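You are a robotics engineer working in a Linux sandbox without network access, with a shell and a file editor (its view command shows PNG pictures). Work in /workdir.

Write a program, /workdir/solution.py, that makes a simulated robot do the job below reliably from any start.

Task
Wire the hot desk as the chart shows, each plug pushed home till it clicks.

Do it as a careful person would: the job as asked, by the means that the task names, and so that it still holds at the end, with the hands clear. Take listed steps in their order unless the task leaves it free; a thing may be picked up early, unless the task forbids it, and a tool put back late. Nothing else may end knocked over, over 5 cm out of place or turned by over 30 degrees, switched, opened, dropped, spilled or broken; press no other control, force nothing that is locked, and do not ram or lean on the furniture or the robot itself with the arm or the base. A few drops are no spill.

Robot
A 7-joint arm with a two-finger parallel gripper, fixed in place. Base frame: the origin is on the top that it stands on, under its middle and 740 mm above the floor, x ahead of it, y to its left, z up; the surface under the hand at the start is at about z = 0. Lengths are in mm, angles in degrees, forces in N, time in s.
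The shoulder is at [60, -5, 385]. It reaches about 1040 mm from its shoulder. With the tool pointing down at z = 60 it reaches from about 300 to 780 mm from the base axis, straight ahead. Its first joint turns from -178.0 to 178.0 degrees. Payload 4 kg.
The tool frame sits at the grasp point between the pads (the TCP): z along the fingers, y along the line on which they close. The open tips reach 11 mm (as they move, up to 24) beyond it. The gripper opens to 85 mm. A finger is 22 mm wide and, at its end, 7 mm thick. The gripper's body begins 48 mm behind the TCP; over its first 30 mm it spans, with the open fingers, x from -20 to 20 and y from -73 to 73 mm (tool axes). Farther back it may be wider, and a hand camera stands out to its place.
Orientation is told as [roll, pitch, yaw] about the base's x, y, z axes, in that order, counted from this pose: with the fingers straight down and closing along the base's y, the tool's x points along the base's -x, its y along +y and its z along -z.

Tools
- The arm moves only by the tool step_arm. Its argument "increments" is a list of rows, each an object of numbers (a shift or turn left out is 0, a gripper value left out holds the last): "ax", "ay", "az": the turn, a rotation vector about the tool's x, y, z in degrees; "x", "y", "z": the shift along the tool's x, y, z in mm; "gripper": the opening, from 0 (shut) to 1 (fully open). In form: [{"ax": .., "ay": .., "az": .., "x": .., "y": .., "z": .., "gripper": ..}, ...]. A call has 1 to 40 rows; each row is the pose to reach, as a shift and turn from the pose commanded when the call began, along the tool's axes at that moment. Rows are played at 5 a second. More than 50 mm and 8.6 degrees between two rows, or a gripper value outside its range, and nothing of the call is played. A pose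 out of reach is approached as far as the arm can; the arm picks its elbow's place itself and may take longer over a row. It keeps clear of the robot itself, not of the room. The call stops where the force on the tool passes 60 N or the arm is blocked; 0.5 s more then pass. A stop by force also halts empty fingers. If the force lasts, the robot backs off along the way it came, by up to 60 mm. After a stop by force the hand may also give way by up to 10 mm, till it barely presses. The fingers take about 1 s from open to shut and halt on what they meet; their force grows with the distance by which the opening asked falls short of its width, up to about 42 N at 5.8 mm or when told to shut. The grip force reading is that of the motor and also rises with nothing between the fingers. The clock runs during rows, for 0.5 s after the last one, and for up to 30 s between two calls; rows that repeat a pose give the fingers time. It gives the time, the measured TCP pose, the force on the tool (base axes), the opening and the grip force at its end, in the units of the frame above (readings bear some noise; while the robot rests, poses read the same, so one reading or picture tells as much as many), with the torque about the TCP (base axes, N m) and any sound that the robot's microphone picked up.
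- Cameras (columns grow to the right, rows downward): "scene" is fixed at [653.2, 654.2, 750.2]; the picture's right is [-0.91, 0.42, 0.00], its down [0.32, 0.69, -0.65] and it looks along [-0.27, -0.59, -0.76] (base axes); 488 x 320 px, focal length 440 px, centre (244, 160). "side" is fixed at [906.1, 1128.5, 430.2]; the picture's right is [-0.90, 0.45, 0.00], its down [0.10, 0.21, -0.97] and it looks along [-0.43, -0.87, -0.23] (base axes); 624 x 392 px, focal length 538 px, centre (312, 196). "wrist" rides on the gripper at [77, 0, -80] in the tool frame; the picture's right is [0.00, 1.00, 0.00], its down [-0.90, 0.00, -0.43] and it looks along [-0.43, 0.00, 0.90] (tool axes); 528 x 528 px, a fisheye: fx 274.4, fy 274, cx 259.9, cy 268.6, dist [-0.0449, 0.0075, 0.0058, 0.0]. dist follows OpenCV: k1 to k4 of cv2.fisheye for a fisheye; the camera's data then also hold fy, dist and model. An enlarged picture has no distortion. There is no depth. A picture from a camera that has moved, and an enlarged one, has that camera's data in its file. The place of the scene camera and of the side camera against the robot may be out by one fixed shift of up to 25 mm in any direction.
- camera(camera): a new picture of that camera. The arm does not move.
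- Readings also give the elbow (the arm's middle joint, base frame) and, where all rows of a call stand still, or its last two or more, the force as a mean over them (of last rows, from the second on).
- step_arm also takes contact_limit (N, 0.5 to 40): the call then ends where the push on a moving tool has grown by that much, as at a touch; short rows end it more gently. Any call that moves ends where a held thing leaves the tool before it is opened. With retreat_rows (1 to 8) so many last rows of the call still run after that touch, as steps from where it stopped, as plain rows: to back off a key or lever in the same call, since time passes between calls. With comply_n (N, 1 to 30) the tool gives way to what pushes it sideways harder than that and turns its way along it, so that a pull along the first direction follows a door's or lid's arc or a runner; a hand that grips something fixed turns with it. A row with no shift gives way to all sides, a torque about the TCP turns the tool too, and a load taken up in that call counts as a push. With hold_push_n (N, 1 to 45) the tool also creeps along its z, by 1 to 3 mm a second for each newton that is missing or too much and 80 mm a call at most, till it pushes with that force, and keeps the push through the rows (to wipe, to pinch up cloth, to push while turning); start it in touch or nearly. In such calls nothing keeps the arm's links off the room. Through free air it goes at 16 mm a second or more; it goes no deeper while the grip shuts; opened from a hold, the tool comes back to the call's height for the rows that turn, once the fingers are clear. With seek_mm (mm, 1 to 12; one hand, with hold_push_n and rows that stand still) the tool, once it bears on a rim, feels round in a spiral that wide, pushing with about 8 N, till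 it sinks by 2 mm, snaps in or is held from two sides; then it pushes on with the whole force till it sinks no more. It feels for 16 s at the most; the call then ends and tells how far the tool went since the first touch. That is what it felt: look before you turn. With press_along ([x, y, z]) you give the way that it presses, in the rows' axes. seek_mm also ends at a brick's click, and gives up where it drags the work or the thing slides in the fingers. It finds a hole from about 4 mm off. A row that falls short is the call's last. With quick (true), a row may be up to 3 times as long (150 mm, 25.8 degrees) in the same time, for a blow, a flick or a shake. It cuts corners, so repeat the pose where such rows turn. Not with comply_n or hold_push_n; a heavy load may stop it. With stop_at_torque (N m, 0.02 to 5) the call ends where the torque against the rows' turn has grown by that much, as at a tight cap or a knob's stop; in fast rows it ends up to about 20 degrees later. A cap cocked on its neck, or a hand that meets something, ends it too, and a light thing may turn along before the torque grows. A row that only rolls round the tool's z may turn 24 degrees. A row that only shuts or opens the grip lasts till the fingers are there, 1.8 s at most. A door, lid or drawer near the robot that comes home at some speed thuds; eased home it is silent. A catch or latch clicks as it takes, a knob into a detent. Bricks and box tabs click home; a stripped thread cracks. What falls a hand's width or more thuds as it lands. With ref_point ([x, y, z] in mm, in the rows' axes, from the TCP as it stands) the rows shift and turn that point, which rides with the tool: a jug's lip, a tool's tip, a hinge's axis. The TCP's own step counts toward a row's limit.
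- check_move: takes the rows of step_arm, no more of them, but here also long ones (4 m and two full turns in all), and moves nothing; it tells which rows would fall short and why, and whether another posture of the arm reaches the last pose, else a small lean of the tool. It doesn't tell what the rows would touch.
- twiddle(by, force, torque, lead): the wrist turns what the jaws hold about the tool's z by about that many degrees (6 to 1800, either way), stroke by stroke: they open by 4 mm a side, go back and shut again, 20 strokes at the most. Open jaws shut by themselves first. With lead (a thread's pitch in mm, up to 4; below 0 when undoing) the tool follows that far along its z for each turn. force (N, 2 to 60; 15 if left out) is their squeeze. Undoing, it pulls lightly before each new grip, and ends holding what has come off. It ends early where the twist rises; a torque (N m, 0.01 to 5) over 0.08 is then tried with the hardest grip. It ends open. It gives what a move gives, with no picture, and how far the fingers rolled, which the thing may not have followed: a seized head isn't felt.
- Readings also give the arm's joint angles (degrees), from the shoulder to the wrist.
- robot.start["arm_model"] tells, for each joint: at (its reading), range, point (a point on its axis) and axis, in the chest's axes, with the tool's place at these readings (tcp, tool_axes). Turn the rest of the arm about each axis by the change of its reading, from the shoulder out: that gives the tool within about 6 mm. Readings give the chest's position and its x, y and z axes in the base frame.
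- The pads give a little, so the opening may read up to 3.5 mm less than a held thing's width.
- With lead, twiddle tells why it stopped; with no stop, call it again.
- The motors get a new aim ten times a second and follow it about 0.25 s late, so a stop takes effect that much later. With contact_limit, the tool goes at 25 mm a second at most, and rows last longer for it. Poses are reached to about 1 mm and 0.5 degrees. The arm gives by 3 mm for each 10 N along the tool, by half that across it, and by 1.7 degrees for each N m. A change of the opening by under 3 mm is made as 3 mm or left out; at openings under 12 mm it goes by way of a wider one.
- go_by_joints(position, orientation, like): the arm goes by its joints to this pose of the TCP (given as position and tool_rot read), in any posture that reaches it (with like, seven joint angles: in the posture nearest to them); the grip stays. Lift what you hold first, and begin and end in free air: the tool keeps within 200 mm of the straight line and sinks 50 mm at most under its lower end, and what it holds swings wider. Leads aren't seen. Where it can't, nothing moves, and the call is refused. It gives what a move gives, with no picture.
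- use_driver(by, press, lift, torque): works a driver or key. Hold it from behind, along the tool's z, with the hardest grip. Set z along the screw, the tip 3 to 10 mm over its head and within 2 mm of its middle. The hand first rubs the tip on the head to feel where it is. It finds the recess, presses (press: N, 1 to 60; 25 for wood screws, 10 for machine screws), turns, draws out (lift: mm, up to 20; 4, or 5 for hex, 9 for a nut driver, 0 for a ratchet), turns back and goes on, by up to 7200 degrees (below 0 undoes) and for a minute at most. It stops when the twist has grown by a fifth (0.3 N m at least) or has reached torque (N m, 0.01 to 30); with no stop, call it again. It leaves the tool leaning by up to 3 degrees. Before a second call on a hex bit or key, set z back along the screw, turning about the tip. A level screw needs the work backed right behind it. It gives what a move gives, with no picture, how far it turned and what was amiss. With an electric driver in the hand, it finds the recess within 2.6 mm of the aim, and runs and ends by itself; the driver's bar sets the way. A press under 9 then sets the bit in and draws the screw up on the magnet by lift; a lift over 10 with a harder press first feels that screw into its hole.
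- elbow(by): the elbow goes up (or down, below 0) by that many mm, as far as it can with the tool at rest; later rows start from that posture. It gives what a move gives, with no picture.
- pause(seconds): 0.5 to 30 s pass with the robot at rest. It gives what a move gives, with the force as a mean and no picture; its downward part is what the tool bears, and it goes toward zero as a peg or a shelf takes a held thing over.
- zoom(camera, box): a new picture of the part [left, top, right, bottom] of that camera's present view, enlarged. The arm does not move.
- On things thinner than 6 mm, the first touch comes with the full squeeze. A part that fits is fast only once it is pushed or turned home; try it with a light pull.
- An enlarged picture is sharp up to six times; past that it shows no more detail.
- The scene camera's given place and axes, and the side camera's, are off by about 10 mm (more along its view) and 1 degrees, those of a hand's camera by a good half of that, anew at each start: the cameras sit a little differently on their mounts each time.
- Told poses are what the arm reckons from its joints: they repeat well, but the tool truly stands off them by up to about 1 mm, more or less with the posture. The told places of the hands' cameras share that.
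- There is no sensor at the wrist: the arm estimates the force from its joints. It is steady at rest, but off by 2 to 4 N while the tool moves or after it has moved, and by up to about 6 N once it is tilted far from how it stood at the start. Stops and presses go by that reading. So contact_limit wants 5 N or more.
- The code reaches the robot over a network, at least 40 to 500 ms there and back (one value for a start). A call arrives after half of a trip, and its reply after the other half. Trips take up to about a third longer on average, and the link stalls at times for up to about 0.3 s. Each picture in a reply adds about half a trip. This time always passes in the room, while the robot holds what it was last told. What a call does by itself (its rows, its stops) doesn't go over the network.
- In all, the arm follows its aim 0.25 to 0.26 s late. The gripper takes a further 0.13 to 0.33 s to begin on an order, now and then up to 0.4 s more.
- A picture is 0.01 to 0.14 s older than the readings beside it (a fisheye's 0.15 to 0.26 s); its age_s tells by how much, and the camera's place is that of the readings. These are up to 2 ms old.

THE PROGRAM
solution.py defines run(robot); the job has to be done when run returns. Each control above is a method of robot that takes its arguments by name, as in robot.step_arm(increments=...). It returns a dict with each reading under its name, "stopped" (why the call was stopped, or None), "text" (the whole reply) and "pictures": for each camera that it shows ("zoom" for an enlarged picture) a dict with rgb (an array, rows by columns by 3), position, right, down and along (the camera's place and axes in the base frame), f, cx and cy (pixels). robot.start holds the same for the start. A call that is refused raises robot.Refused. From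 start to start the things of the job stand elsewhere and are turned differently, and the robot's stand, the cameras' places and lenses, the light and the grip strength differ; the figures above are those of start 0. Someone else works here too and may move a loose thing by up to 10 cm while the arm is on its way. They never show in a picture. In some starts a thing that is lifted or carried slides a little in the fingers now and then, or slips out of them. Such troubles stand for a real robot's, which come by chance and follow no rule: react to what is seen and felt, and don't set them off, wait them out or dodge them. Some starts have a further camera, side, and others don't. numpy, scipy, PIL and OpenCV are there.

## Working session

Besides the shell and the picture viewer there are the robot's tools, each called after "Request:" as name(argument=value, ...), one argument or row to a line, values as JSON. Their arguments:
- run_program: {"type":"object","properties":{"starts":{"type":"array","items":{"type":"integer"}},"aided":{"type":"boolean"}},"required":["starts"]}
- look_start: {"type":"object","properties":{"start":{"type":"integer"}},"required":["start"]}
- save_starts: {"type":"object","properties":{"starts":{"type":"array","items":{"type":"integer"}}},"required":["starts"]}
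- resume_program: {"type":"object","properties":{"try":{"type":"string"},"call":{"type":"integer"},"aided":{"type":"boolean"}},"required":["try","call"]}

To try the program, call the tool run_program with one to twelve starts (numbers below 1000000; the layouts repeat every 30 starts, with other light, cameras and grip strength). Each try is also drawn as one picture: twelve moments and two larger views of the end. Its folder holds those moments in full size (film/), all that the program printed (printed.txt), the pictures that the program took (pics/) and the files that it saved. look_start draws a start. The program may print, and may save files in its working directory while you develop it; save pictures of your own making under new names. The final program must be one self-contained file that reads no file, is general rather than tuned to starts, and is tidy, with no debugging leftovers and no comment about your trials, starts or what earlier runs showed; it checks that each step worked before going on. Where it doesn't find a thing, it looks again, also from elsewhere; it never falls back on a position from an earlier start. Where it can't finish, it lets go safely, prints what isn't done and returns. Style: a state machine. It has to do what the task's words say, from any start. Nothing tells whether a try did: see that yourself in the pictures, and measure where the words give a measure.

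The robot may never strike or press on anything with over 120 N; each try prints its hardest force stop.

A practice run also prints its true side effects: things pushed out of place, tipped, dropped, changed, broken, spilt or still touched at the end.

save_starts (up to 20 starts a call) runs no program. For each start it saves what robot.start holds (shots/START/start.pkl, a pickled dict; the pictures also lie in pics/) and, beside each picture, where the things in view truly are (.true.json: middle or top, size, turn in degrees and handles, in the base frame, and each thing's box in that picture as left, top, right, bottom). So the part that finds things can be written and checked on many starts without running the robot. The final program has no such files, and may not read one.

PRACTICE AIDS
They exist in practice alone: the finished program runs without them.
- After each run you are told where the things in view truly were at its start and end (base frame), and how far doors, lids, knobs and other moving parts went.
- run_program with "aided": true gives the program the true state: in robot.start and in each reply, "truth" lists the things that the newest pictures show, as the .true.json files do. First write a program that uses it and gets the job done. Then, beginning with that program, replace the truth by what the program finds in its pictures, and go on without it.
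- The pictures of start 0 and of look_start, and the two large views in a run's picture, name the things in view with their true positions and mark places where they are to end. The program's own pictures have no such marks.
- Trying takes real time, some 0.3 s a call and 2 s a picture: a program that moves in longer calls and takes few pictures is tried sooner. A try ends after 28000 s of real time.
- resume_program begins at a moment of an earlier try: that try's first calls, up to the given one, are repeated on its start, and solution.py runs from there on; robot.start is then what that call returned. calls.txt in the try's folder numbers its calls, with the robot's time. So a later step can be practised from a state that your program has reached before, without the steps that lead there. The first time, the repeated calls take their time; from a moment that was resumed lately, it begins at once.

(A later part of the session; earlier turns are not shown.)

```bash
cd /workdir && cat src/f_desk.py && cat src/dev_log.py f.sh lg.sh
```

```text
# ------------------------------------------------------------------ what is known about the desk

# The part of the desk where leads are looked for, in the row's frame.
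DESK_ALONG, DESK_ACROSS = np.arange(-150.0, 780), np.arange(-470.0, -26)
LANES = (-110, -150, -190, -240)   # where leads may be laid down


def count_near(T, places):
    return sum(np.linalg.norm(T[:3, 3] - place) < 20 for place in places)


def is_under(colour, socket):
    """Whether a socket lies between the two that a lead joins."""
    first, second = sorted(PORTS[end].along for end in CHART[colour])
    return first < PORTS[socket].along < second


class Plug:
    """A plug that lies on the desk or is in a socket."""

    def __init__(self, colour, T, socket=None, clutter=0.0, kind=None):
        self.colour, self.kind, self.pose = colour, kind or kind_of(colour), T
        self.socket, self.clutter = socket, clutter
        self.space = ((20.0, 20.0), (20.0, 20.0))

    def approach(self, tool):
        """Where the fingers stand just before they take the plug."""
        return backed(tool, 45, 0) if self.socket else backed(tool, 20, 25)

    def lifted(self, tool):
        return backed(tool, 0, 45) if self.socket else backed(tool, 8, 32)


class Desk:
    """Where the sockets and the plugs are, and the plans that follow from that."""

    def __init__(self, room, row):
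        self.room, self.row, self.front = room, row, -row[:3, 1]
        self.sockets = {name: place_in(row, (port.along, 0, port.height))
                        for name, port in PORTS.items()}
        self.home = {}           # the plugs that have clicked in, by socket
        self.standing = {}       # the plugs that stand in sockets without being home, by socket
        self.loose = []          # the plugs last seen lying on the desk
        self.maps = None         # the last survey's likeness maps
        self.tries = []          # the places where the hand has gone for a plug
        self.bumps = []          # the places of the plugs beside which the fingers met something
        self.hoists = dict.fromkeys(CHART, 0)   # how often each lead has been laid out anew
        self.good_places = {}    # whether a plug laid at a place could be taken to its socket

    def in_row(self, T):
        return inverse(self.row) @ T

    def tries_at(self, T):
        return count_near(T, self.tries)

    def lying(self, colour):
        return [plug for plug in self.loose if plug.colour == colour]

    def clutter_at(self, colour, x, y, heading):
        return clutter_round(self.maps, colour, x - DESK_ALONG[0], y - DESK_ACROSS[0], heading)

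    def sort_out(self, spots):
        """Keep the likeliest of the (score, plug) spots as the loose plugs; the lowest score."""
        self.loose, scores = [], []
        for score, plug in sorted(spots, key=lambda spot: -spot[0]):
            same = [other.pose[:3, 3] for other in self.lying(plug.colour)]
            anchor = self.anchor(plug.colour)
            if (score > 0.5 and len(same) < self.missing(plug.colour)
                    and not count_near(plug.pose, same)
                    and (anchor is None or np.linalg.norm(plug.pose[:3, 3] - anchor) < CORD_LENGTH)):
                self.loose.append(plug)
                scores.append(score)
        return min(scores, default=1) * (len(scores) == sum(map(self.missing, CHART)))

    # ---- the sockets

    def seat(self, socket, depth, roll=0):
        """The pose of a plug whose tip is so deep in a socket."""
        kind = KINDS[PORTS[socket].kind]
        height = kind.body[0] / 2 + kind.nose[0] - depth
        return rolled(frame(self.sockets[socket] + height * UP, -UP, self.front), roll)

    def rise(self, T, socket):
        """How far a plug at this pose is from being fully in."""
        return T[2, 3] - self.sockets[socket][2] - KINDS[PORTS[socket].kind].body[0] / 2

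    def fill(self, socket, colour, T):
        seated = shifted(T, -self.rise(T, socket) * UP)
        self.standing.pop(socket, None)
        self.home[socket] = Plug(colour, seated, socket)
        self.room.add(socket, seated, (-14, 13), (-8, 8), (-7, 7))

    def empty(self, socket):
        self.home.pop(socket, None)
        self.standing.pop(socket, None)
        self.room.remove(socket)

    def open_sockets(self, colour):
        return [socket for socket in CHART[colour] if socket not in self.home]

    def missing(self, colour):
        """How many of a lead's plugs are in no socket."""
        standing = sum(plug.colour == colour for plug in self.standing.values())
        return len(self.open_sockets(colour)) - standing

    def anchor(self, colour):
        """Where the lead is held fast, if one of its plugs is home."""
        filled = [socket for socket in CHART[colour] if socket in self.home]
        return self.sockets[filled[0]] + 40 * UP if filled else None

    def within_reach(self, socket):
        """Whether a plug taken from the desk can go into this socket without a change of grip."""
        return postures(self.seat(socket, 0) @ grip_pose(55, 5), self.room)[1].min() < 0.9

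    def awkward_sockets(self, colour):
        """The lead's open sockets that need a change of grip; they are filled first."""
        return [socket for socket in self.open_sockets(colour) if not self.within_reach(socket)]

    def parking_sockets(self, colour):
        """The free sockets in which a plug of this lead could stand while the grip is changed."""
        kind = PORTS[CHART[colour][0]].kind
        return [s for s, port in PORTS.items() if port.kind == kind and self.within_reach(s)
                and s not in self.home and s not in self.standing]

    def wanted(self, colour):
        """For each other lead that needs a change of grip, the sockets that would do for it."""
        return [self.parking_sockets(other) for other in CHART
                if other != colour and self.awkward_sockets(other)]

    # ---- where a plug may go

    def socket_goal(self, socket, final=True):
        rolls = range(0, 360, 30) if PORTS[socket].kind == "barrel" else (0, 180)
        return Goal([self.seat(socket, -HOVER, roll) for roll in rolls], socket, final)

    def drawback(self, plug, socket):
        """How much speaks against taking a lead's first plug to this socket.

        The lead should not double back, and should draw its other plug along, but not up
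        against the devices or onto another lead.
        """
        along = PORTS[socket].along
        outward = along - np.mean([PORTS[end].along for end in CHART[plug.colour]])
        score = float(outward * self.in_row(plug.pose)[0, 0] < 0)
        for other in self.lying(plug.colour):
            if gap(other.pose, plug.pose)[0] > 150:
                x, y, _ = self.in_row(other.pose)[:3, 3]
                span = np.hypot(x - along, y)
                left = min(1, CORD_SPAN / span)
                score += (max(0, 90 + y * left) / 27) ** 2 + max(0, 330 - span) / 300
                score += 12 * max(self.clutter_at(plug.colour, along + part * (x - along), part * y,
                                                  bearing((x - along, y)))
                                  for part in np.linspace(left, (1 + left) / 2, 3))
        return score

    def goals(self, plug):
        """Where to take a plug, best first: its socket, or one where the grip can be changed."""
        ends, awkward = self.open_sockets(plug.colour), self.awkward_sockets(plug.colour)
        if plug.socket in ends and not awkward:
            ends = [plug.socket]
        elif plug.socket:
            ends = [plug.socket] if plug.socket in awkward else awkward[:1] or ends
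        elif awkward:
            free = sorted(self.parking_sockets(plug.colour),
                          key=lambda s: abs(PORTS[s].along - PORTS[awkward[0]].along))
            return [self.socket_goal(socket, final=False) for socket in free]
        else:
            ends.sort(key=lambda s: self.drawback(plug, s))
        return [self.socket_goal(s) for s in ends if [s] not in self.wanted(plug.colour)
                and (s == plug.socket or s not in self.standing)]

    def place(self, x, y, heading):
        return Goal([self.row @ pose((x, y, 6), turn([0, 0, heading]))], None, False)

    def bend(self, plug):
        """By what angle its cord turns a lying plug from pointing away from the lead's socket."""
        anchor = self.anchor(plug.colour)
        if anchor is None or plug.pose[2, 3] > 20:
            return 0.0
        bend = wrap(bearing(plug.pose[:3, 0]) - bearing(plug.pose[:3, 3] - anchor))
        return 10 * round(np.clip(bend, -60, 60) / 10)

    def places(self, plug, headings):
        """Free places on the desk for a plug, with one of these headings; the nearest first.

        If the lead is held fast, its plug stays put only when the cord is not strained.
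        """
        now = bearing(self.in_row(plug.pose)[:3, 0])
        anchor = self.anchor(plug.colour)
        spots = [(*spot, 0) for spot in product(range(40, 600, 40), LANES, headings)]
        if anchor is not None:
            foot, bend = place_in(inverse(self.row), anchor), self.bend(plug)
            spots = [(*(foot + radius * level(way))[:2], way + bend / 2 + forced,
                      (290 - radius) / 60 + abs(forced) / 8)
                     for radius in (230, 260, 290) for way in range(-155, -20, 13)
                     for forced in (0, 25, -25)]
        places = []
        for x, y, heading, strain in spots:
            goal = self.place(x, y, heading)
            distance = gap(goal.poses[0], plug.pose)[0]
            if distance > 35 and -50 < x < 700:
                places.append((distance / 100 + abs(wrap(heading - now)) / 60 + strain
                               + 20 * self.clutter_at(plug.colour, x, y, heading), goal))
        return [goal for _, goal in sorted(places, key=lambda place: place[0])]

    def is_good_place(self, plug, goal, sway):
        """Whether a plug could be taken to its socket from a place, where it has swayed round."""
        T = rolled(goal.poses[0] @ pose(axes=turn([0, 0, sway])), 90 * upright_face(plug.pose)[1])
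        laid = Plug(plug.colour, resting(T, plug.kind))
        key = (plug.colour, *self.home, *self.standing, *laid.pose[:3].ravel().round(1))
        if key not in self.good_places:
            self.good_places[key] = bool(self.direct_plan(laid))
        return self.good_places[key]

    def better_places(self, plug):
        """A few places on the desk from which the plug could be taken to its socket.

        Those come first that will do even if the cord springs back.
        """
        bend, headings = self.bend(plug), []
        spring = 10 if self.anchor(plug.colour) is None else np.copysign(15 + abs(bend) / 2, bend)
        goals = self.places(plug, (0, -30, -60, 180, 210, 240))
        for sways, count in (((0, spring, -spring), 30), ((0, spring), 30), ((0,), None)):
            for goal in goals[:count]:
                heading = round(bearing(goal.poses[0][:3, 0]))
                if headings.count(heading) < 2 and all(self.is_good_place(plug, goal, sway)
                                                       for sway in sways):
                    headings.append(heading)
                    yield goal

    def lane_ends(self, colour):
        """Places for a plug that leave room for the whole lead behind it; the freest first.

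        The plug is laid far from the lead's sockets when the lead is to be begun from there.
        """
        middle = np.mean([PORTS[socket].along for socket in CHART[colour]])

        def drawback(end):
            (x, heading), y = end
            return (sum(self.clutter_at(colour, x - back * level(heading)[0], y, heading)
                        for back in (0, 340, 370)) + abs(y - LANES[1]) / 4000
                    + (self.hoists[colour] % 2) * ((x > 300) == (middle > 300)))

        ends = product(((500, 0), (110, 180), (440, 0), (170, 180)), LANES)
        return [self.place(x, y, heading) for (x, heading), y in sorted(ends, key=drawback)]

    def ends(self, goal, kind, hold):
        """The poses of a goal that suit a grip, best first."""
        to_tool = inverse(hold)
        if goal.socket:
            return sorted(goal.poses, key=lambda T: (T @ to_tool)[:3, 0] @ -self.front)[:5]
        upright = max((rolled(goal.poses[0], roll) for roll in range(0, 360, 10)),
                      key=lambda T: place_in(T @ to_tool, (20, 0, -100))[2])
        ends = []
        for dip in (0, 25, 50):
            axes = turn(dip * np.cross(UP, upright[:3, 0])) @ upright[:3, :3]
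            T = resting(pose(upright[:3, 3], axes), kind)
            fingers = place_in(T @ to_tool, hand_balls(kind.body[1] + RELEASE)[:, :3])[:, 2].min()
            ends.append(shifted(T, (3 - min(fingers - 1, 0)) * UP))
        return ends

    # ---- how to take it there

    def grasps(self, plug, any_way):
        """The best few ways to take a plug, each with the tool's poses down from above the cords."""
        least = 1.5 - 2.5 * any_way if plug.socket else 1.5 + 4 * count_near(plug.pose, self.bumps)

        def way_in(grasp):
            before = plug.approach(grasp.tool)
            if self.room.hand_clearance([before, grasp.tool], grasp.opening, False).min() > least:
                for entry in ways_out(before, CORD_HEIGHT):
                    poses = chain([entry, before])
                    if (self.room.hand_clearance(poses, grasp.opening).min() > 1.5
                            and joint_path(poses + [grasp.tool], self.room)[1] is not None):
                        return poses
            return None

        grasps = (standing_grasps(plug.pose, plug.kind) if plug.socket
                  else lying_grasps(plug.pose, plug.kind, plug.space, any_way))
        return list(islice(((grasp, way) for grasp in grasps if (way := way_in(grasp))), 14))

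    def carry_plan(self, plug, hold, goal, lead_in, joints=None):
        """A way for a held plug to a goal: (its end pose, cost, lead-in, postures), or None."""
        opening = np.abs(hold[1, :3]) @ plug.kind.body + RELEASE
        for end in self.ends(goal, plug.kind, hold):
            way = plan_carry(self.room, lead_in, hold, opening, end, self.anchor(plug.colour), joints)
            if way:
                return (end, *way)
        return None

    def make_plan(self, plug, goals, any_way=False):
        """Choose a grasp and a goal for a plug: a Plan, or None."""
        grasps = self.grasps(plug, any_way)
        for goal in goals if grasps else ():
            options = []
            for grasp, way_in in grasps:
                lead_in = way_in + chain([grasp.tool, plug.lifted(grasp.tool)])
                way = self.carry_plan(plug, held_pose(plug.pose, grasp.tool), goal, lead_in)
                if way:
                    options.append((way[1], Plan(grasp, way[2][:len(way_in)], goal)))
                if len(options) > (3 if plug.socket else 0):
                    break
            if options:
                return min(options, key=lambda option: option[0])[1]
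        return None

    def direct_plan(self, plug):
        return self.make_plan(plug, self.goals(plug))

    def detour_plan(self, plug):
        return self.make_plan(plug, self.better_places(plug), any_way=True)

    def aside_plan(self, plug):
        return self.make_plan(plug, self.places(plug, (0, 180))[:20])

    def hoist_plan(self, plug):
        for grasp, way_in in self.grasps(plug, any_way=True):
            lead_in = way_in + chain([grasp.tool, plug.lifted(grasp.tool)])
            path = joint_path(lead_in, self.room)[1]
            if path is not None:
                return Plan(grasp, path[:len(way_in)], None)
        return None

    def handles(self, colour):
        """The plugs by which a lead could be hoisted; its cord will do if no socket holds it."""
        plugs = [plug for plug in self.home.values() if plug.colour == colour]
        plugs = plugs or [plug for plug in [*self.standing.values(), *self.loose]
                          if plug.colour == colour]
        if self.missing(colour) == 2:
            plugs += self.cord_stretches(colour)[:6]
        return sorted(plugs, key=lambda plug: self.tries_at(plug.pose) + 2 * (plug.kind is CORD))

    def cord_stretches(self, colour):
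        """Stretches of a lead's cord that lie on the desk; those most in the open come first."""
        stretches = []
        for score, column, row, heading in spot_cord(self.maps[colour]):
            x, y = DESK_ALONG[column], DESK_ACROSS[row]
            score += min(-y, 120) / 200 - 5 * self.clutter_at(colour, x, y, heading)
            T = self.row @ pose((x, y, CORD.body[2] / 2), turn([0, 0, heading]))
            stretches.append((score, Plug(colour, T, kind=CORD)))
        return [plug for _, plug in sorted(stretches, key=lambda stretch: -stretch[0])]

    def blockers(self, colour):
        """The plugs that fill every socket in which this lead could have its grip changed."""
        if (not self.awkward_sockets(colour) or self.parking_sockets(colour)
                or any(plug.kind == kind_of(colour) for plug in self.standing.values())):
            return []
        return [plug for socket, plug in self.home.items()
                if plug.kind == kind_of(colour) and self.within_reach(socket)]

    def difficulty(self, plug):
        """A lead that is half in is finished first; the others go from the sockets outwards.

        A lead waits while it would fill or overarch the sockets that another could use for a
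        change of grip.  One that had to be laid out anew is begun from its other end.
        """
        colour, ends = plug.colour, self.open_sockets(plug.colour)
        score = 0.7 * self.tries_at(plug.pose)
        if plug.socket:
            return score - 9
        score += 6 * plug.clutter
        if len(ends) == 2:
            score -= np.mean([self.in_row(other.pose)[1, 3] for other in self.lying(colour)]) / 20
            score += 10 * any(set(ends) & set(sockets) or all(is_under(colour, s) for s in sockets)
                              for sockets in self.wanted(colour))
            drawback = min(self.drawback(plug, s) for s in self.awkward_sockets(colour)[:1] or ends)
            score += 1 + (3 - drawback if self.hoists[colour] % 2 else drawback)
        return score

    def drag_way(self, plug):
        """How to drag a lying plug: (postures to above it, tool's pose on it, shift), or None.

        It is drawn away from the devices, or rolled off its narrow side, or drawn to the middle.
        """
        here = plug.pose[:3, 3] * (1, 1, 0)
        if self.in_row(plug.pose)[1, 3] > -90:
            pull = 35 * self.front
        elif upright_face(plug.pose)[1]:
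            pull = 25 * level(bearing(plug.pose[:3, 0]) + 90 * (-1) ** len(self.tries))
        else:
            pull = 35 * unit(place_in(self.row, (300, -150, 0)) - here)
        leans = [turn(lean * self.row[:3, 0]) @ -UP for lean in (0, 12, 25)]
        leans += [unit(k * unit(here) - UP) for k in (0.5, 0.9)]
        for out, down, heading in product((-3, 0, 4, 8), leans, (0, 180, 30, -30, 90, -90)):
            across = np.cross(down, level(bearing(self.front) + heading))
            tool = frame(here + out * self.front + 11 * UP, np.cross(across, down), down)
            tool = backed(tool, FINGER_TIP, 0)
            poses = chain([shifted(tool, 130 * UP), shifted(tool, 20 * UP)])
            stroke = chain([tool, shifted(tool, pull)])
            if not plug.socket and self.room.hand_clearance(poses + stroke, 0.0).min() > 2:
                path = joint_path(poses + stroke, self.room)[1]
                if path is not None:
                    return path[:len(poses)], tool, pull
        return None




import pickle, time
np.set_printoptions(precision=2, suppress=True, linewidth=200)
_n = [0]
def dump(tag, views, colour, *poses):
    _n[0] += 1
    pickle.dump((tag, [v.__dict__ for v in views], colour, poses), open(f'd{_n[0]:03d}_{tag}.pkl', 'wb'))
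_out = open('log.txt', 'w')
_calls = [0]
def log(*a):
    print(f'[{time.process_time():.0f} c{_calls[0]}]', *a, file=_out, flush=True)
_print = print
def print(*a, **k):
    if 'file' in k: return _print(*a, **k)
    _print(*a, **k); _print(f'!! c{_calls[0]}', *a, file=_out, flush=True)
_truth = [[]]
class Spy:
    def __init__(s, robot): s._r = robot; s.start = robot.start; s.Refused = robot.Refused
    def __getattr__(s, name):
        def call(**k):
            _calls[0] += 1
            r = getattr(s._r, name)(**k)
            if name == 'zoom': _truth[0] = r.get('truth') or []
            if r.get('heard') and 'snap' not in str(r['heard']): log('   heard', r['heard'], name)
            if r.get('stopped') and (name != 'step_arm' or not ('contact_limit' in k or 'seek_mm' in k) or 'passed its limit' in str(r['stopped']) or 'left the tool' in str(r['stopped'])): log('   stopped', name, str(r['stopped'])[:110], r.get('force'))
            return r
        return call
def true_hold(T, colour):
    k = kind_of(colour); c = place_in(T, ((k.nose[0] - 10) / 2, 0, 0))
    ts = [t for t in _truth[0] if t['name'] == colour + ' plug']
    if not ts: return ''
    t = min(ts, key=lambda t: np.linalg.norm(c - t['centre']))
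    return f"TRUE {((np.array(t['centre']) - c) @ T[:3, :3]).round(1)} tilt {t['tilt']} exp {np.degrees(np.arccos(-T[2, 0])):.0f}"
import traceback
def trace(e):
    if not isinstance(e, Setback): log(''.join(traceback.format_exception(e))[-900:])
def plain(p): return dict(p.__dict__, kind=None)
def snapshot(job, state):
    log('>', state.__name__)
    if state.__name__ in ('survey', 'verify') and job.desk:
        d = job.desk
        arm = {k: v for k, v in job.arm.__dict__.items() if k not in ('robot', 'room', 'wide')}
        pickle.dump((state.__name__, job.row, job.picks, job.heeded, d.tries, [plain(p) for p in d.home.values()], [plain(p) for p in d.standing.values()], arm, job.arm.wide.__dict__), open(f's{_calls[0]}.pkl', 'wb'))
RESUME = None
def tweak(job): pass
def run(robot):
    if not RESUME:
        return Job(Spy(robot)).run()
    name, row, picks, heeded, tries, home, standing, a, wide = pickle.load(open(RESUME, 'rb'))
    _calls[0] = int(RESUME.split('/s')[-1][:-4])
    spy = Spy(robot)
    w = View.__new__(View); w.__dict__.update(wide)
    class Stub: start = {'pictures': {'wrist': dict(rgb=w.rgb, right=[1, 0, 0], down=[0, 1, 0], along=[0, 0, 1], position=[0, 0, 0], f=1, cx=0, cy=0)}, 'position': [0, 0, 0], 'tool_rot': [0, 0, 0], 'joint angles': [0] * 7, 'gripper_width': 0, 'force': [0, 0, 0], 'stopped': None}
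    job = Job(Stub); job.arm.__dict__.update(a); job.arm.wide = w; job.arm.robot = spy
    job.row, job.picks, job.heeded = row, picks, heeded
    job.room.furnish(row); job.desk = Desk(job.room, row); job.desk.tries = tries
    for p in home: job.desk.fill(p['socket'], p['colour'], p['pose'])
    for p in standing: job.desk.standing[p['socket']] = Plug(p['colour'], p['pose'], p['socket'])
    job.find_devices = getattr(job, name)
    tweak(job)
    job.run()
f () 
{ 
    ./lg.sh $1 120 "$X" | uniq -f2 | sed -E 's/ inspect / /; s/ \[-?[0-9.]+ -?[0-9.]+\] $//; s/no plan (direct|detour)_plan/no \1/; s/\.[0-9]( |\])/\1/g' | awk '/ plan /{sub(/^c[0-9]+ plan/,""); sub(/\[.*/,""); printf " ->%s", $0; next} {printf "\n%s", $0}'
}
X='seen|spot|eased|> |last look|hold 1[0-9.]+ 0.[5-9][0-9]* -?0.[0-9] -?[01] |shut|follow|light [a-z]+ [A-Z]|parked|firm|push |dragged|withdraw off'
#!/bin/bash
grep -v -E 'spot|\] >|\] cal|\] row|last look' /workdir/runs/$1/log.txt | grep -v -E "${3:-XXX}" | sed -E 's/^\[[0-9]+ (c[0-9]+)\] +/\1 /; s/:? it sank and bears again.*/ ok/; s/  +/ /g; s/\[ /[/g; s/ \]/]/g; s/\[\[20.0, 20.0\], \[20.0, 20.0\]\]//; s/([0-9]\.[0-9])[0-9]+/\1/g; s/\. / /g; s/ None$//; s/ tilt.*//' | cut -c1-${2:-130}
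```

```bash
cd /workdir && ls runs | tail -20 && grep -l "does not come up" runs/0[2-4]*/log.txt | wc -l && for f in $(grep -l "does not come up" runs/0[2-4]*/log.txt); do echo "== $f"; grep -B6 "does not come up" $f | grep -v '\] >' | cut -c1-220; done | head -150
```

```text
039_start250
039_start251
039_start252
039_start257
040_start252
041_start252
042_start245
043_start252
044_start260
044_start263
044_start268
044_start271
044_start275
044_start276
044_start281
044_start282
044_start286
044_start297
044_start312
044_start342
15
== runs/020_start12/log.txt
[121 c760]   inspect blue 0.85 [552.3   77.31  49.91] pitch/roll [-89.56   0.39] [[20.0, 20.0], [20.0, 20.0]]
[122 c760]   plan blue ('panel DATA', True) tool z [ 0.51  0.01 -0.86] [19. 69. -0. 53. 13. 86. 22.]
[123 c768]   last look 0.84 [-1.06  0.24  1.17] [1.1  0.82 0.18]
!! c771 take: the blue plug does not come up
== runs/023_start104/log.txt
[38 c283]   no plan direct_plan yellow [450. -34.] -173
[42 c296]   inspect yellow  0.71 [449.87 -34.71   6.28] -66 [-0.02 -4.63] [[2.5, 20.0], [2.5, 20.0]]
[47 c296]   plan (None, False) [ 0.71 -0.18 -0.68]
[47 c307]   last look 0.83 [ 0.78  0.59 -0.02] [ 0.11 -0.    0.01]
!! c311 take: the yellow plug does not come up
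== runs/023_start109/log.txt
[11 c103]   inspect yellow panel SPARE 1.0 [400.05   0.36  59.33] -143 [-89.66  -0.27] [[20.0, 20.0], [20.0, 20.0]]
[11 c103]   plan ('phone LINE', True) [ 0.5  -0.   -0.87]
[12 c115]   last look 1.0 [ 0.75 -0.13  0.08] [-0.04  1.48 -0.01]
[12 c117]    stopped step_arm stopped in row 5: the held thing left the tool; the commanded pose is now the measured one [0.3, -0.1, 1.8]
[12 c118]    stopped step_arm stopped in row 2: the force on the tool passed its limit at 60 N (the readings are from after the stop); the c [1.7, -1.6, 1.7]
!! c119 take: the yellow plug does not come up
== runs/024_start122/log.txt
[366 c1295]   inspect yellow panel SPARE 0.97 [399.65  -0.57  57.14] 91 [-89.54   0.  ] [[20.0, 20.0], [20.0, 20.0]]
[366 c1295]   plan HOIST [-0.01  0.51 -0.86]
[367 c1305]   last look 0.71 [ 1.2   0.84 -0.44] [-0.18 -0.43 -0.21]
!! c1309 take: the yellow plug does not come up
== runs/028_start156/log.txt
[38 c230]   inspect yellow panel DATA 0.98 [299.93   0.9   59.74] -79 [-87.58   0.47] [[20.0, 20.0], [20.0, 20.0]]
[39 c230]   plan ('phone LINE', True) [ 0.01 -0.04 -1.  ]
[40 c237]   last look 0.94 [-1.25 -1.02  1.02] [-0.27  1.59  1.14]
!! c240 take: the yellow plug does not come up
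== runs/028_start164/log.txt
[12 c112]   inspect yellow panel SPARE 1.0 [400.34   0.48  57.95] -113 [-88.97  -0.41] [[20.0, 20.0], [20.0, 20.0]]
[12 c112]   plan ('phone LINE', True) [ 0.49 -0.01 -0.87]
[12 c124]   last look 0.98 [-0.26 -0.08  0.61] [0.55 0.74 0.14]
[12 c127]    stopped step_arm stopped in row 2: the force on the tool passed its limit at 60 N (the readings are from after the stop); the c [-2.5, 0.4, 7.5]
!! c128 take: the yellow plug does not come up
== runs/034_start203/log.txt
[187 c1462]   inspect blue dock DATA 0.87 [119.94   0.59  45.86] -68 [-87.79   0.8 ] [[20.0, 20.0], [20.0, 20.0]]
[188 c1462]   plan HOIST [ 0.01  0.47 -0.88]
[188 c1472]   last look 0.89 [-0.38 -0.14  0.01] [0.5  0.22 0.12]
[188 c1475]    heard pop step_arm
!! c1476 take: the blue plug does not come up
== runs/034_start206/log.txt
[253 c1439]   inspect yellow panel PHONE 1.0 [350.82  -0.12  58.14] 165 [-88.09  -1.84] [[20.0, 20.0], [20.0, 20.0]]
[262 c1439]   plan ('phone LINE', True) [ 0.47  0.01 -0.88]
[263 c1449]   last look 0.86 [ 0.21 -0.26  0.15] [-0.3   0.06  0.07]
[263 c1452]    heard thud step_arm
[263 c1452]    stopped step_arm stopped in row 2: the force on the tool passed its limit at 60 N (the readings are from after the stop); the c [2.9, -0.8, -0.4]
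!! c1452 take: the yellow plug does not come up
--
[294 c1530]   inspect yellow panel PHONE 0.97 [349.93   0.16  57.84] -39 [-89.87   0.1 ] [[20.0, 20.0], [20.0, 20.0]]
[304 c1530]   plan ('phone LINE', True) [ 0.5  -0.   -0.87]
[304 c1537]   last look 0.78 [ 0.17 -0.07  0.07] [-0.38 -0.32 -0.13]
!! c1541 take: the yellow plug does not come up
== runs/037_start222/log.txt
[128 c711]   inspect blue panel DATA 0.78 [299.54   0.32  52.77] -35 [-88.46  -1.25] [[20.0, 20.0], [20.0, 20.0]]
[128 c711]   plan HOIST [-0.24 -0.02 -0.97]
[128 c723]   last look 0.7 [ 0.15 -0.06 -0.15] [-0.35 -0.51  0.06]
[128 c726]    heard pop step_arm
!! c726 take: the blue plug does not come up
== runs/037_start234/log.txt
[255 c949]   inspect yellow phone LINE 0.81 [500.78  -0.38  43.8 ] 46 [-87.74  -1.59] [[20.0, 20.0], [20.0, 20.0]]
[255 c949]   plan HOIST [ 0.52  0.03 -0.85]
[255 c958]   last look 0.85 [ 0.25 -0.01  0.21] [ 0.57  0.93 -0.06]
!! c962 take: the yellow plug does not come up
== runs/037_start236/log.txt
[24 c174]   no plan direct_plan yellow [444. -36.] 0
[31 c190]   inspect yellow  0.93 [444.96 -37.52   7.53] -4 [  0.01 -89.42] [[5.5, 20.0], [20.0, 20.0]]
[39 c190]   plan (None, False) [ 0.73 -0.1  -0.68]
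[40 c199]   last look 1.0 [0.25 0.01 0.25] [ 0.28 -0.19 -0.  ]
!! c202 take: the yellow plug does not come up
== runs/039_start242/log.txt
[63 c384]   inspect white  0.92 [ 247.38 -144.16    5.3 ] -62 [-0.11  0.14] [[20.0, 20.0], [20.0, 20.0]]
[64 c384]   plan ('dock USB', True) [ 0.35 -0.65 -0.67]
[64 c394]   last look 0.88 [ 0.76 -0.04  0.  ] [ 0.01 -0.   -0.08]
[64 c397]    stopped step_arm stopped in row 2: the held thing left the tool; the commanded pose is now the measured one [-0.9, -2.3, -0.4]
!! c397 take: the white plug does not come up
== runs/039_start251/log.txt
[41 c273]   inspect yellow panel PHONE 1.0 [350.25  -0.24  58.36] 106 [-89.    -0.28] [[20.0, 20.0], [20.0, 20.0]]
[44 c273]   plan ('phone LINE', True) [ 0.5   0.02 -0.87]
[44 c281]   last look 0.97 [-0.38  0.52  0.18] [0.26 0.22 0.05]
[44 c284]    stopped step_arm stopped in row 2: the held thing left the tool; the commanded pose is now the measured one [0.0, 2.1, -2.6]
!! c284 take: the yellow plug does not come up
== runs/039_start252/log.txt
[46 c294]   inspect yellow  0.98 [387.16 -95.77   6.86] -16 [-0.29 -0.53] [[20.0, 20.0], [20.0, 20.0]]
[46 c294]   plan ('dock DATA', False) [ 0.64 -0.18 -0.75]
[46 c301]   last look 1.0 [ 0.27  0.81 -0.01] [-0.13  0.01 -0.09]
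[46 c304]    stopped step_arm stopped in row 3: the held thing left the tool; the commanded pose is now the measured one [-2.1, -1.5, -0.8]
!! c304 take: the yellow plug does not come up
--
[175 c648]   inspect yellow dock DATA 0.98 [119.32  -1.27  53.03] 86 [-86.69   0.22] [[20.0, 20.0], [20.0, 20.0]]
[179 c648]   plan ('panel PHONE', True) [ 0.5   0.05 -0.86]
[179 c658]   last look 0.67 [ 2.12 -1.07 -2.45] [ 0.81 -1.39  0.58]
[180 c661]    stopped step_arm stopped in row 3: the held thing left the tool; the commanded pose is now the measured one [-2.1, -0.9, -0.9]
!! c661 take: the yellow plug does not come up
--
[300 c1189]   inspect yellow dock DATA 0.9 [119.2   -0.4   52.22] 48 [-87.04  -1.98] [[20.0, 20.0], [20.0, 20.0]]
[302 c1189]   plan ('panel PHONE', True) [-0.23  0.04 -0.97]
[303 c1198]   last look 0.93 [ 0.44 -0.35  1.39] [-0.84  0.26  0.19]
[303 c1201]    stopped step_arm stopped in row 2: the force on the tool passed its limit at 60 N (the readings are from after the stop); the c [-1.7, -3.1, 12.8]
!! c1202 take: the yellow plug does not come up
== runs/044_start312/log.txt
[97 c357]   inspect blue dock DATA 0.95 [119.64  -0.13  50.76] 100 [-89.59  -0.08] [[20.0, 20.0], [20.0, 20.0]]
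[99 c357]   plan ('panel DATA', True) [ 0.5   0.   -0.87]
[100 c365]   last look 0.97 [ 0.06  0.45 -0.07] [ 0.01  1.   -0.24]
[100 c368]    stopped step_arm stopped in row 2: the force on the tool passed its limit at 130 N (the readings are from after the stop); the  [-2.5, -2.2, -7.2]
!! c368 take: the blue plug does not come up
```

```bash
cd /workdir && sed -n 362,374p runs/044_start312/calls.txt | cut -c1-260; grep -A14 "130 N" runs/044_start312/log.txt | cut -c1-200; echo; sed -n 124,131p runs/028_start164/calls.txt | cut -c1-200;  grep -A10 "at 60 N" runs/028_start164/log.txt | cut -c1-200; grep -h "passed its limit" runs/0[2-4]*/log.txt | sed -E 's/.*limit at ([0-9]+) N.*/\1/' | sort -n | uniq -c
```

```text
362 792.1 s go_by_joints
363 793.5 s go_by_joints
364 794.8 s pause
365 795.0 s zoom
366 798.0 s step_arm
367 805.4 s step_arm
368 807.2 s step_arm
369 810.1 s step_arm
370 813.1 s step_arm
371 818.6 s step_arm
372 823.0 s go_by_joints
373 826.1 s go_by_joints
374 827.4 s pause
[100 c368]    stopped step_arm stopped in row 2: the force on the tool passed its limit at 130 N (the readings are from after the stop); the  [-2.5, -2.2, -7.2]
!! c368 take: the blue plug does not come up
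[100 c368] > recover
[100 c371] > survey
[102 c388]   spot black [538. -70.] 0 0.01
[102 c388]   spot blue [  58. -180.] -135 0.04
[102 c388]   spot white [ 368. -144.] 7 0.02
[102 c388]   spot white [ -38. -178.] -173 0.0
[102 c388]   spot black [138. -78.] 180 0.11
[102 c388] > choose
[103 c388] > inspect
[104 c392]   inspect blue dock DATA 0.3 [120.09  -0.05  50.69] 103 [-88.57  -0.32] [[20.0, 20.0], [20.0, 20.0]]
!! c392 inspect: the blue plug does not show clearly
[104 c392] > recover
[104 c393] > survey

124 217.7 s zoom
125 220.5 s step_arm
126 226.9 s step_arm
127 228.3 s step_arm
128 229.7 s step_arm
129 231.7 s step_arm
130 234.6 s step_arm
131 236.2 s go_by_joints
[12 c127]    stopped step_arm stopped in row 2: the force on the tool passed its limit at 60 N (the readings are from after the stop); the c [-2.5, 0.4, 7.5]
!! c128 take: the yellow plug does not come up
[12 c128] > recover
[12 c131] > survey
[13 c136]   spot black [534. -86.] 0 0.01
[13 c136]   spot blue [ 514. -300.] -15 0.09
[13 c136]   spot yellow [ 108. -110.] -158 0.0
[13 c136]   spot blue [ 126. -202.] 165 0.09
[13 c136]   spot black [134. -84.] 180 0.14
[13 c136]   spot white [ 462. -180.] 8 0.02
[13 c136]   spot white [  68. -252.] -172 0.03
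     20 60
      2 61
      1 68
      1 130
      1 200
```

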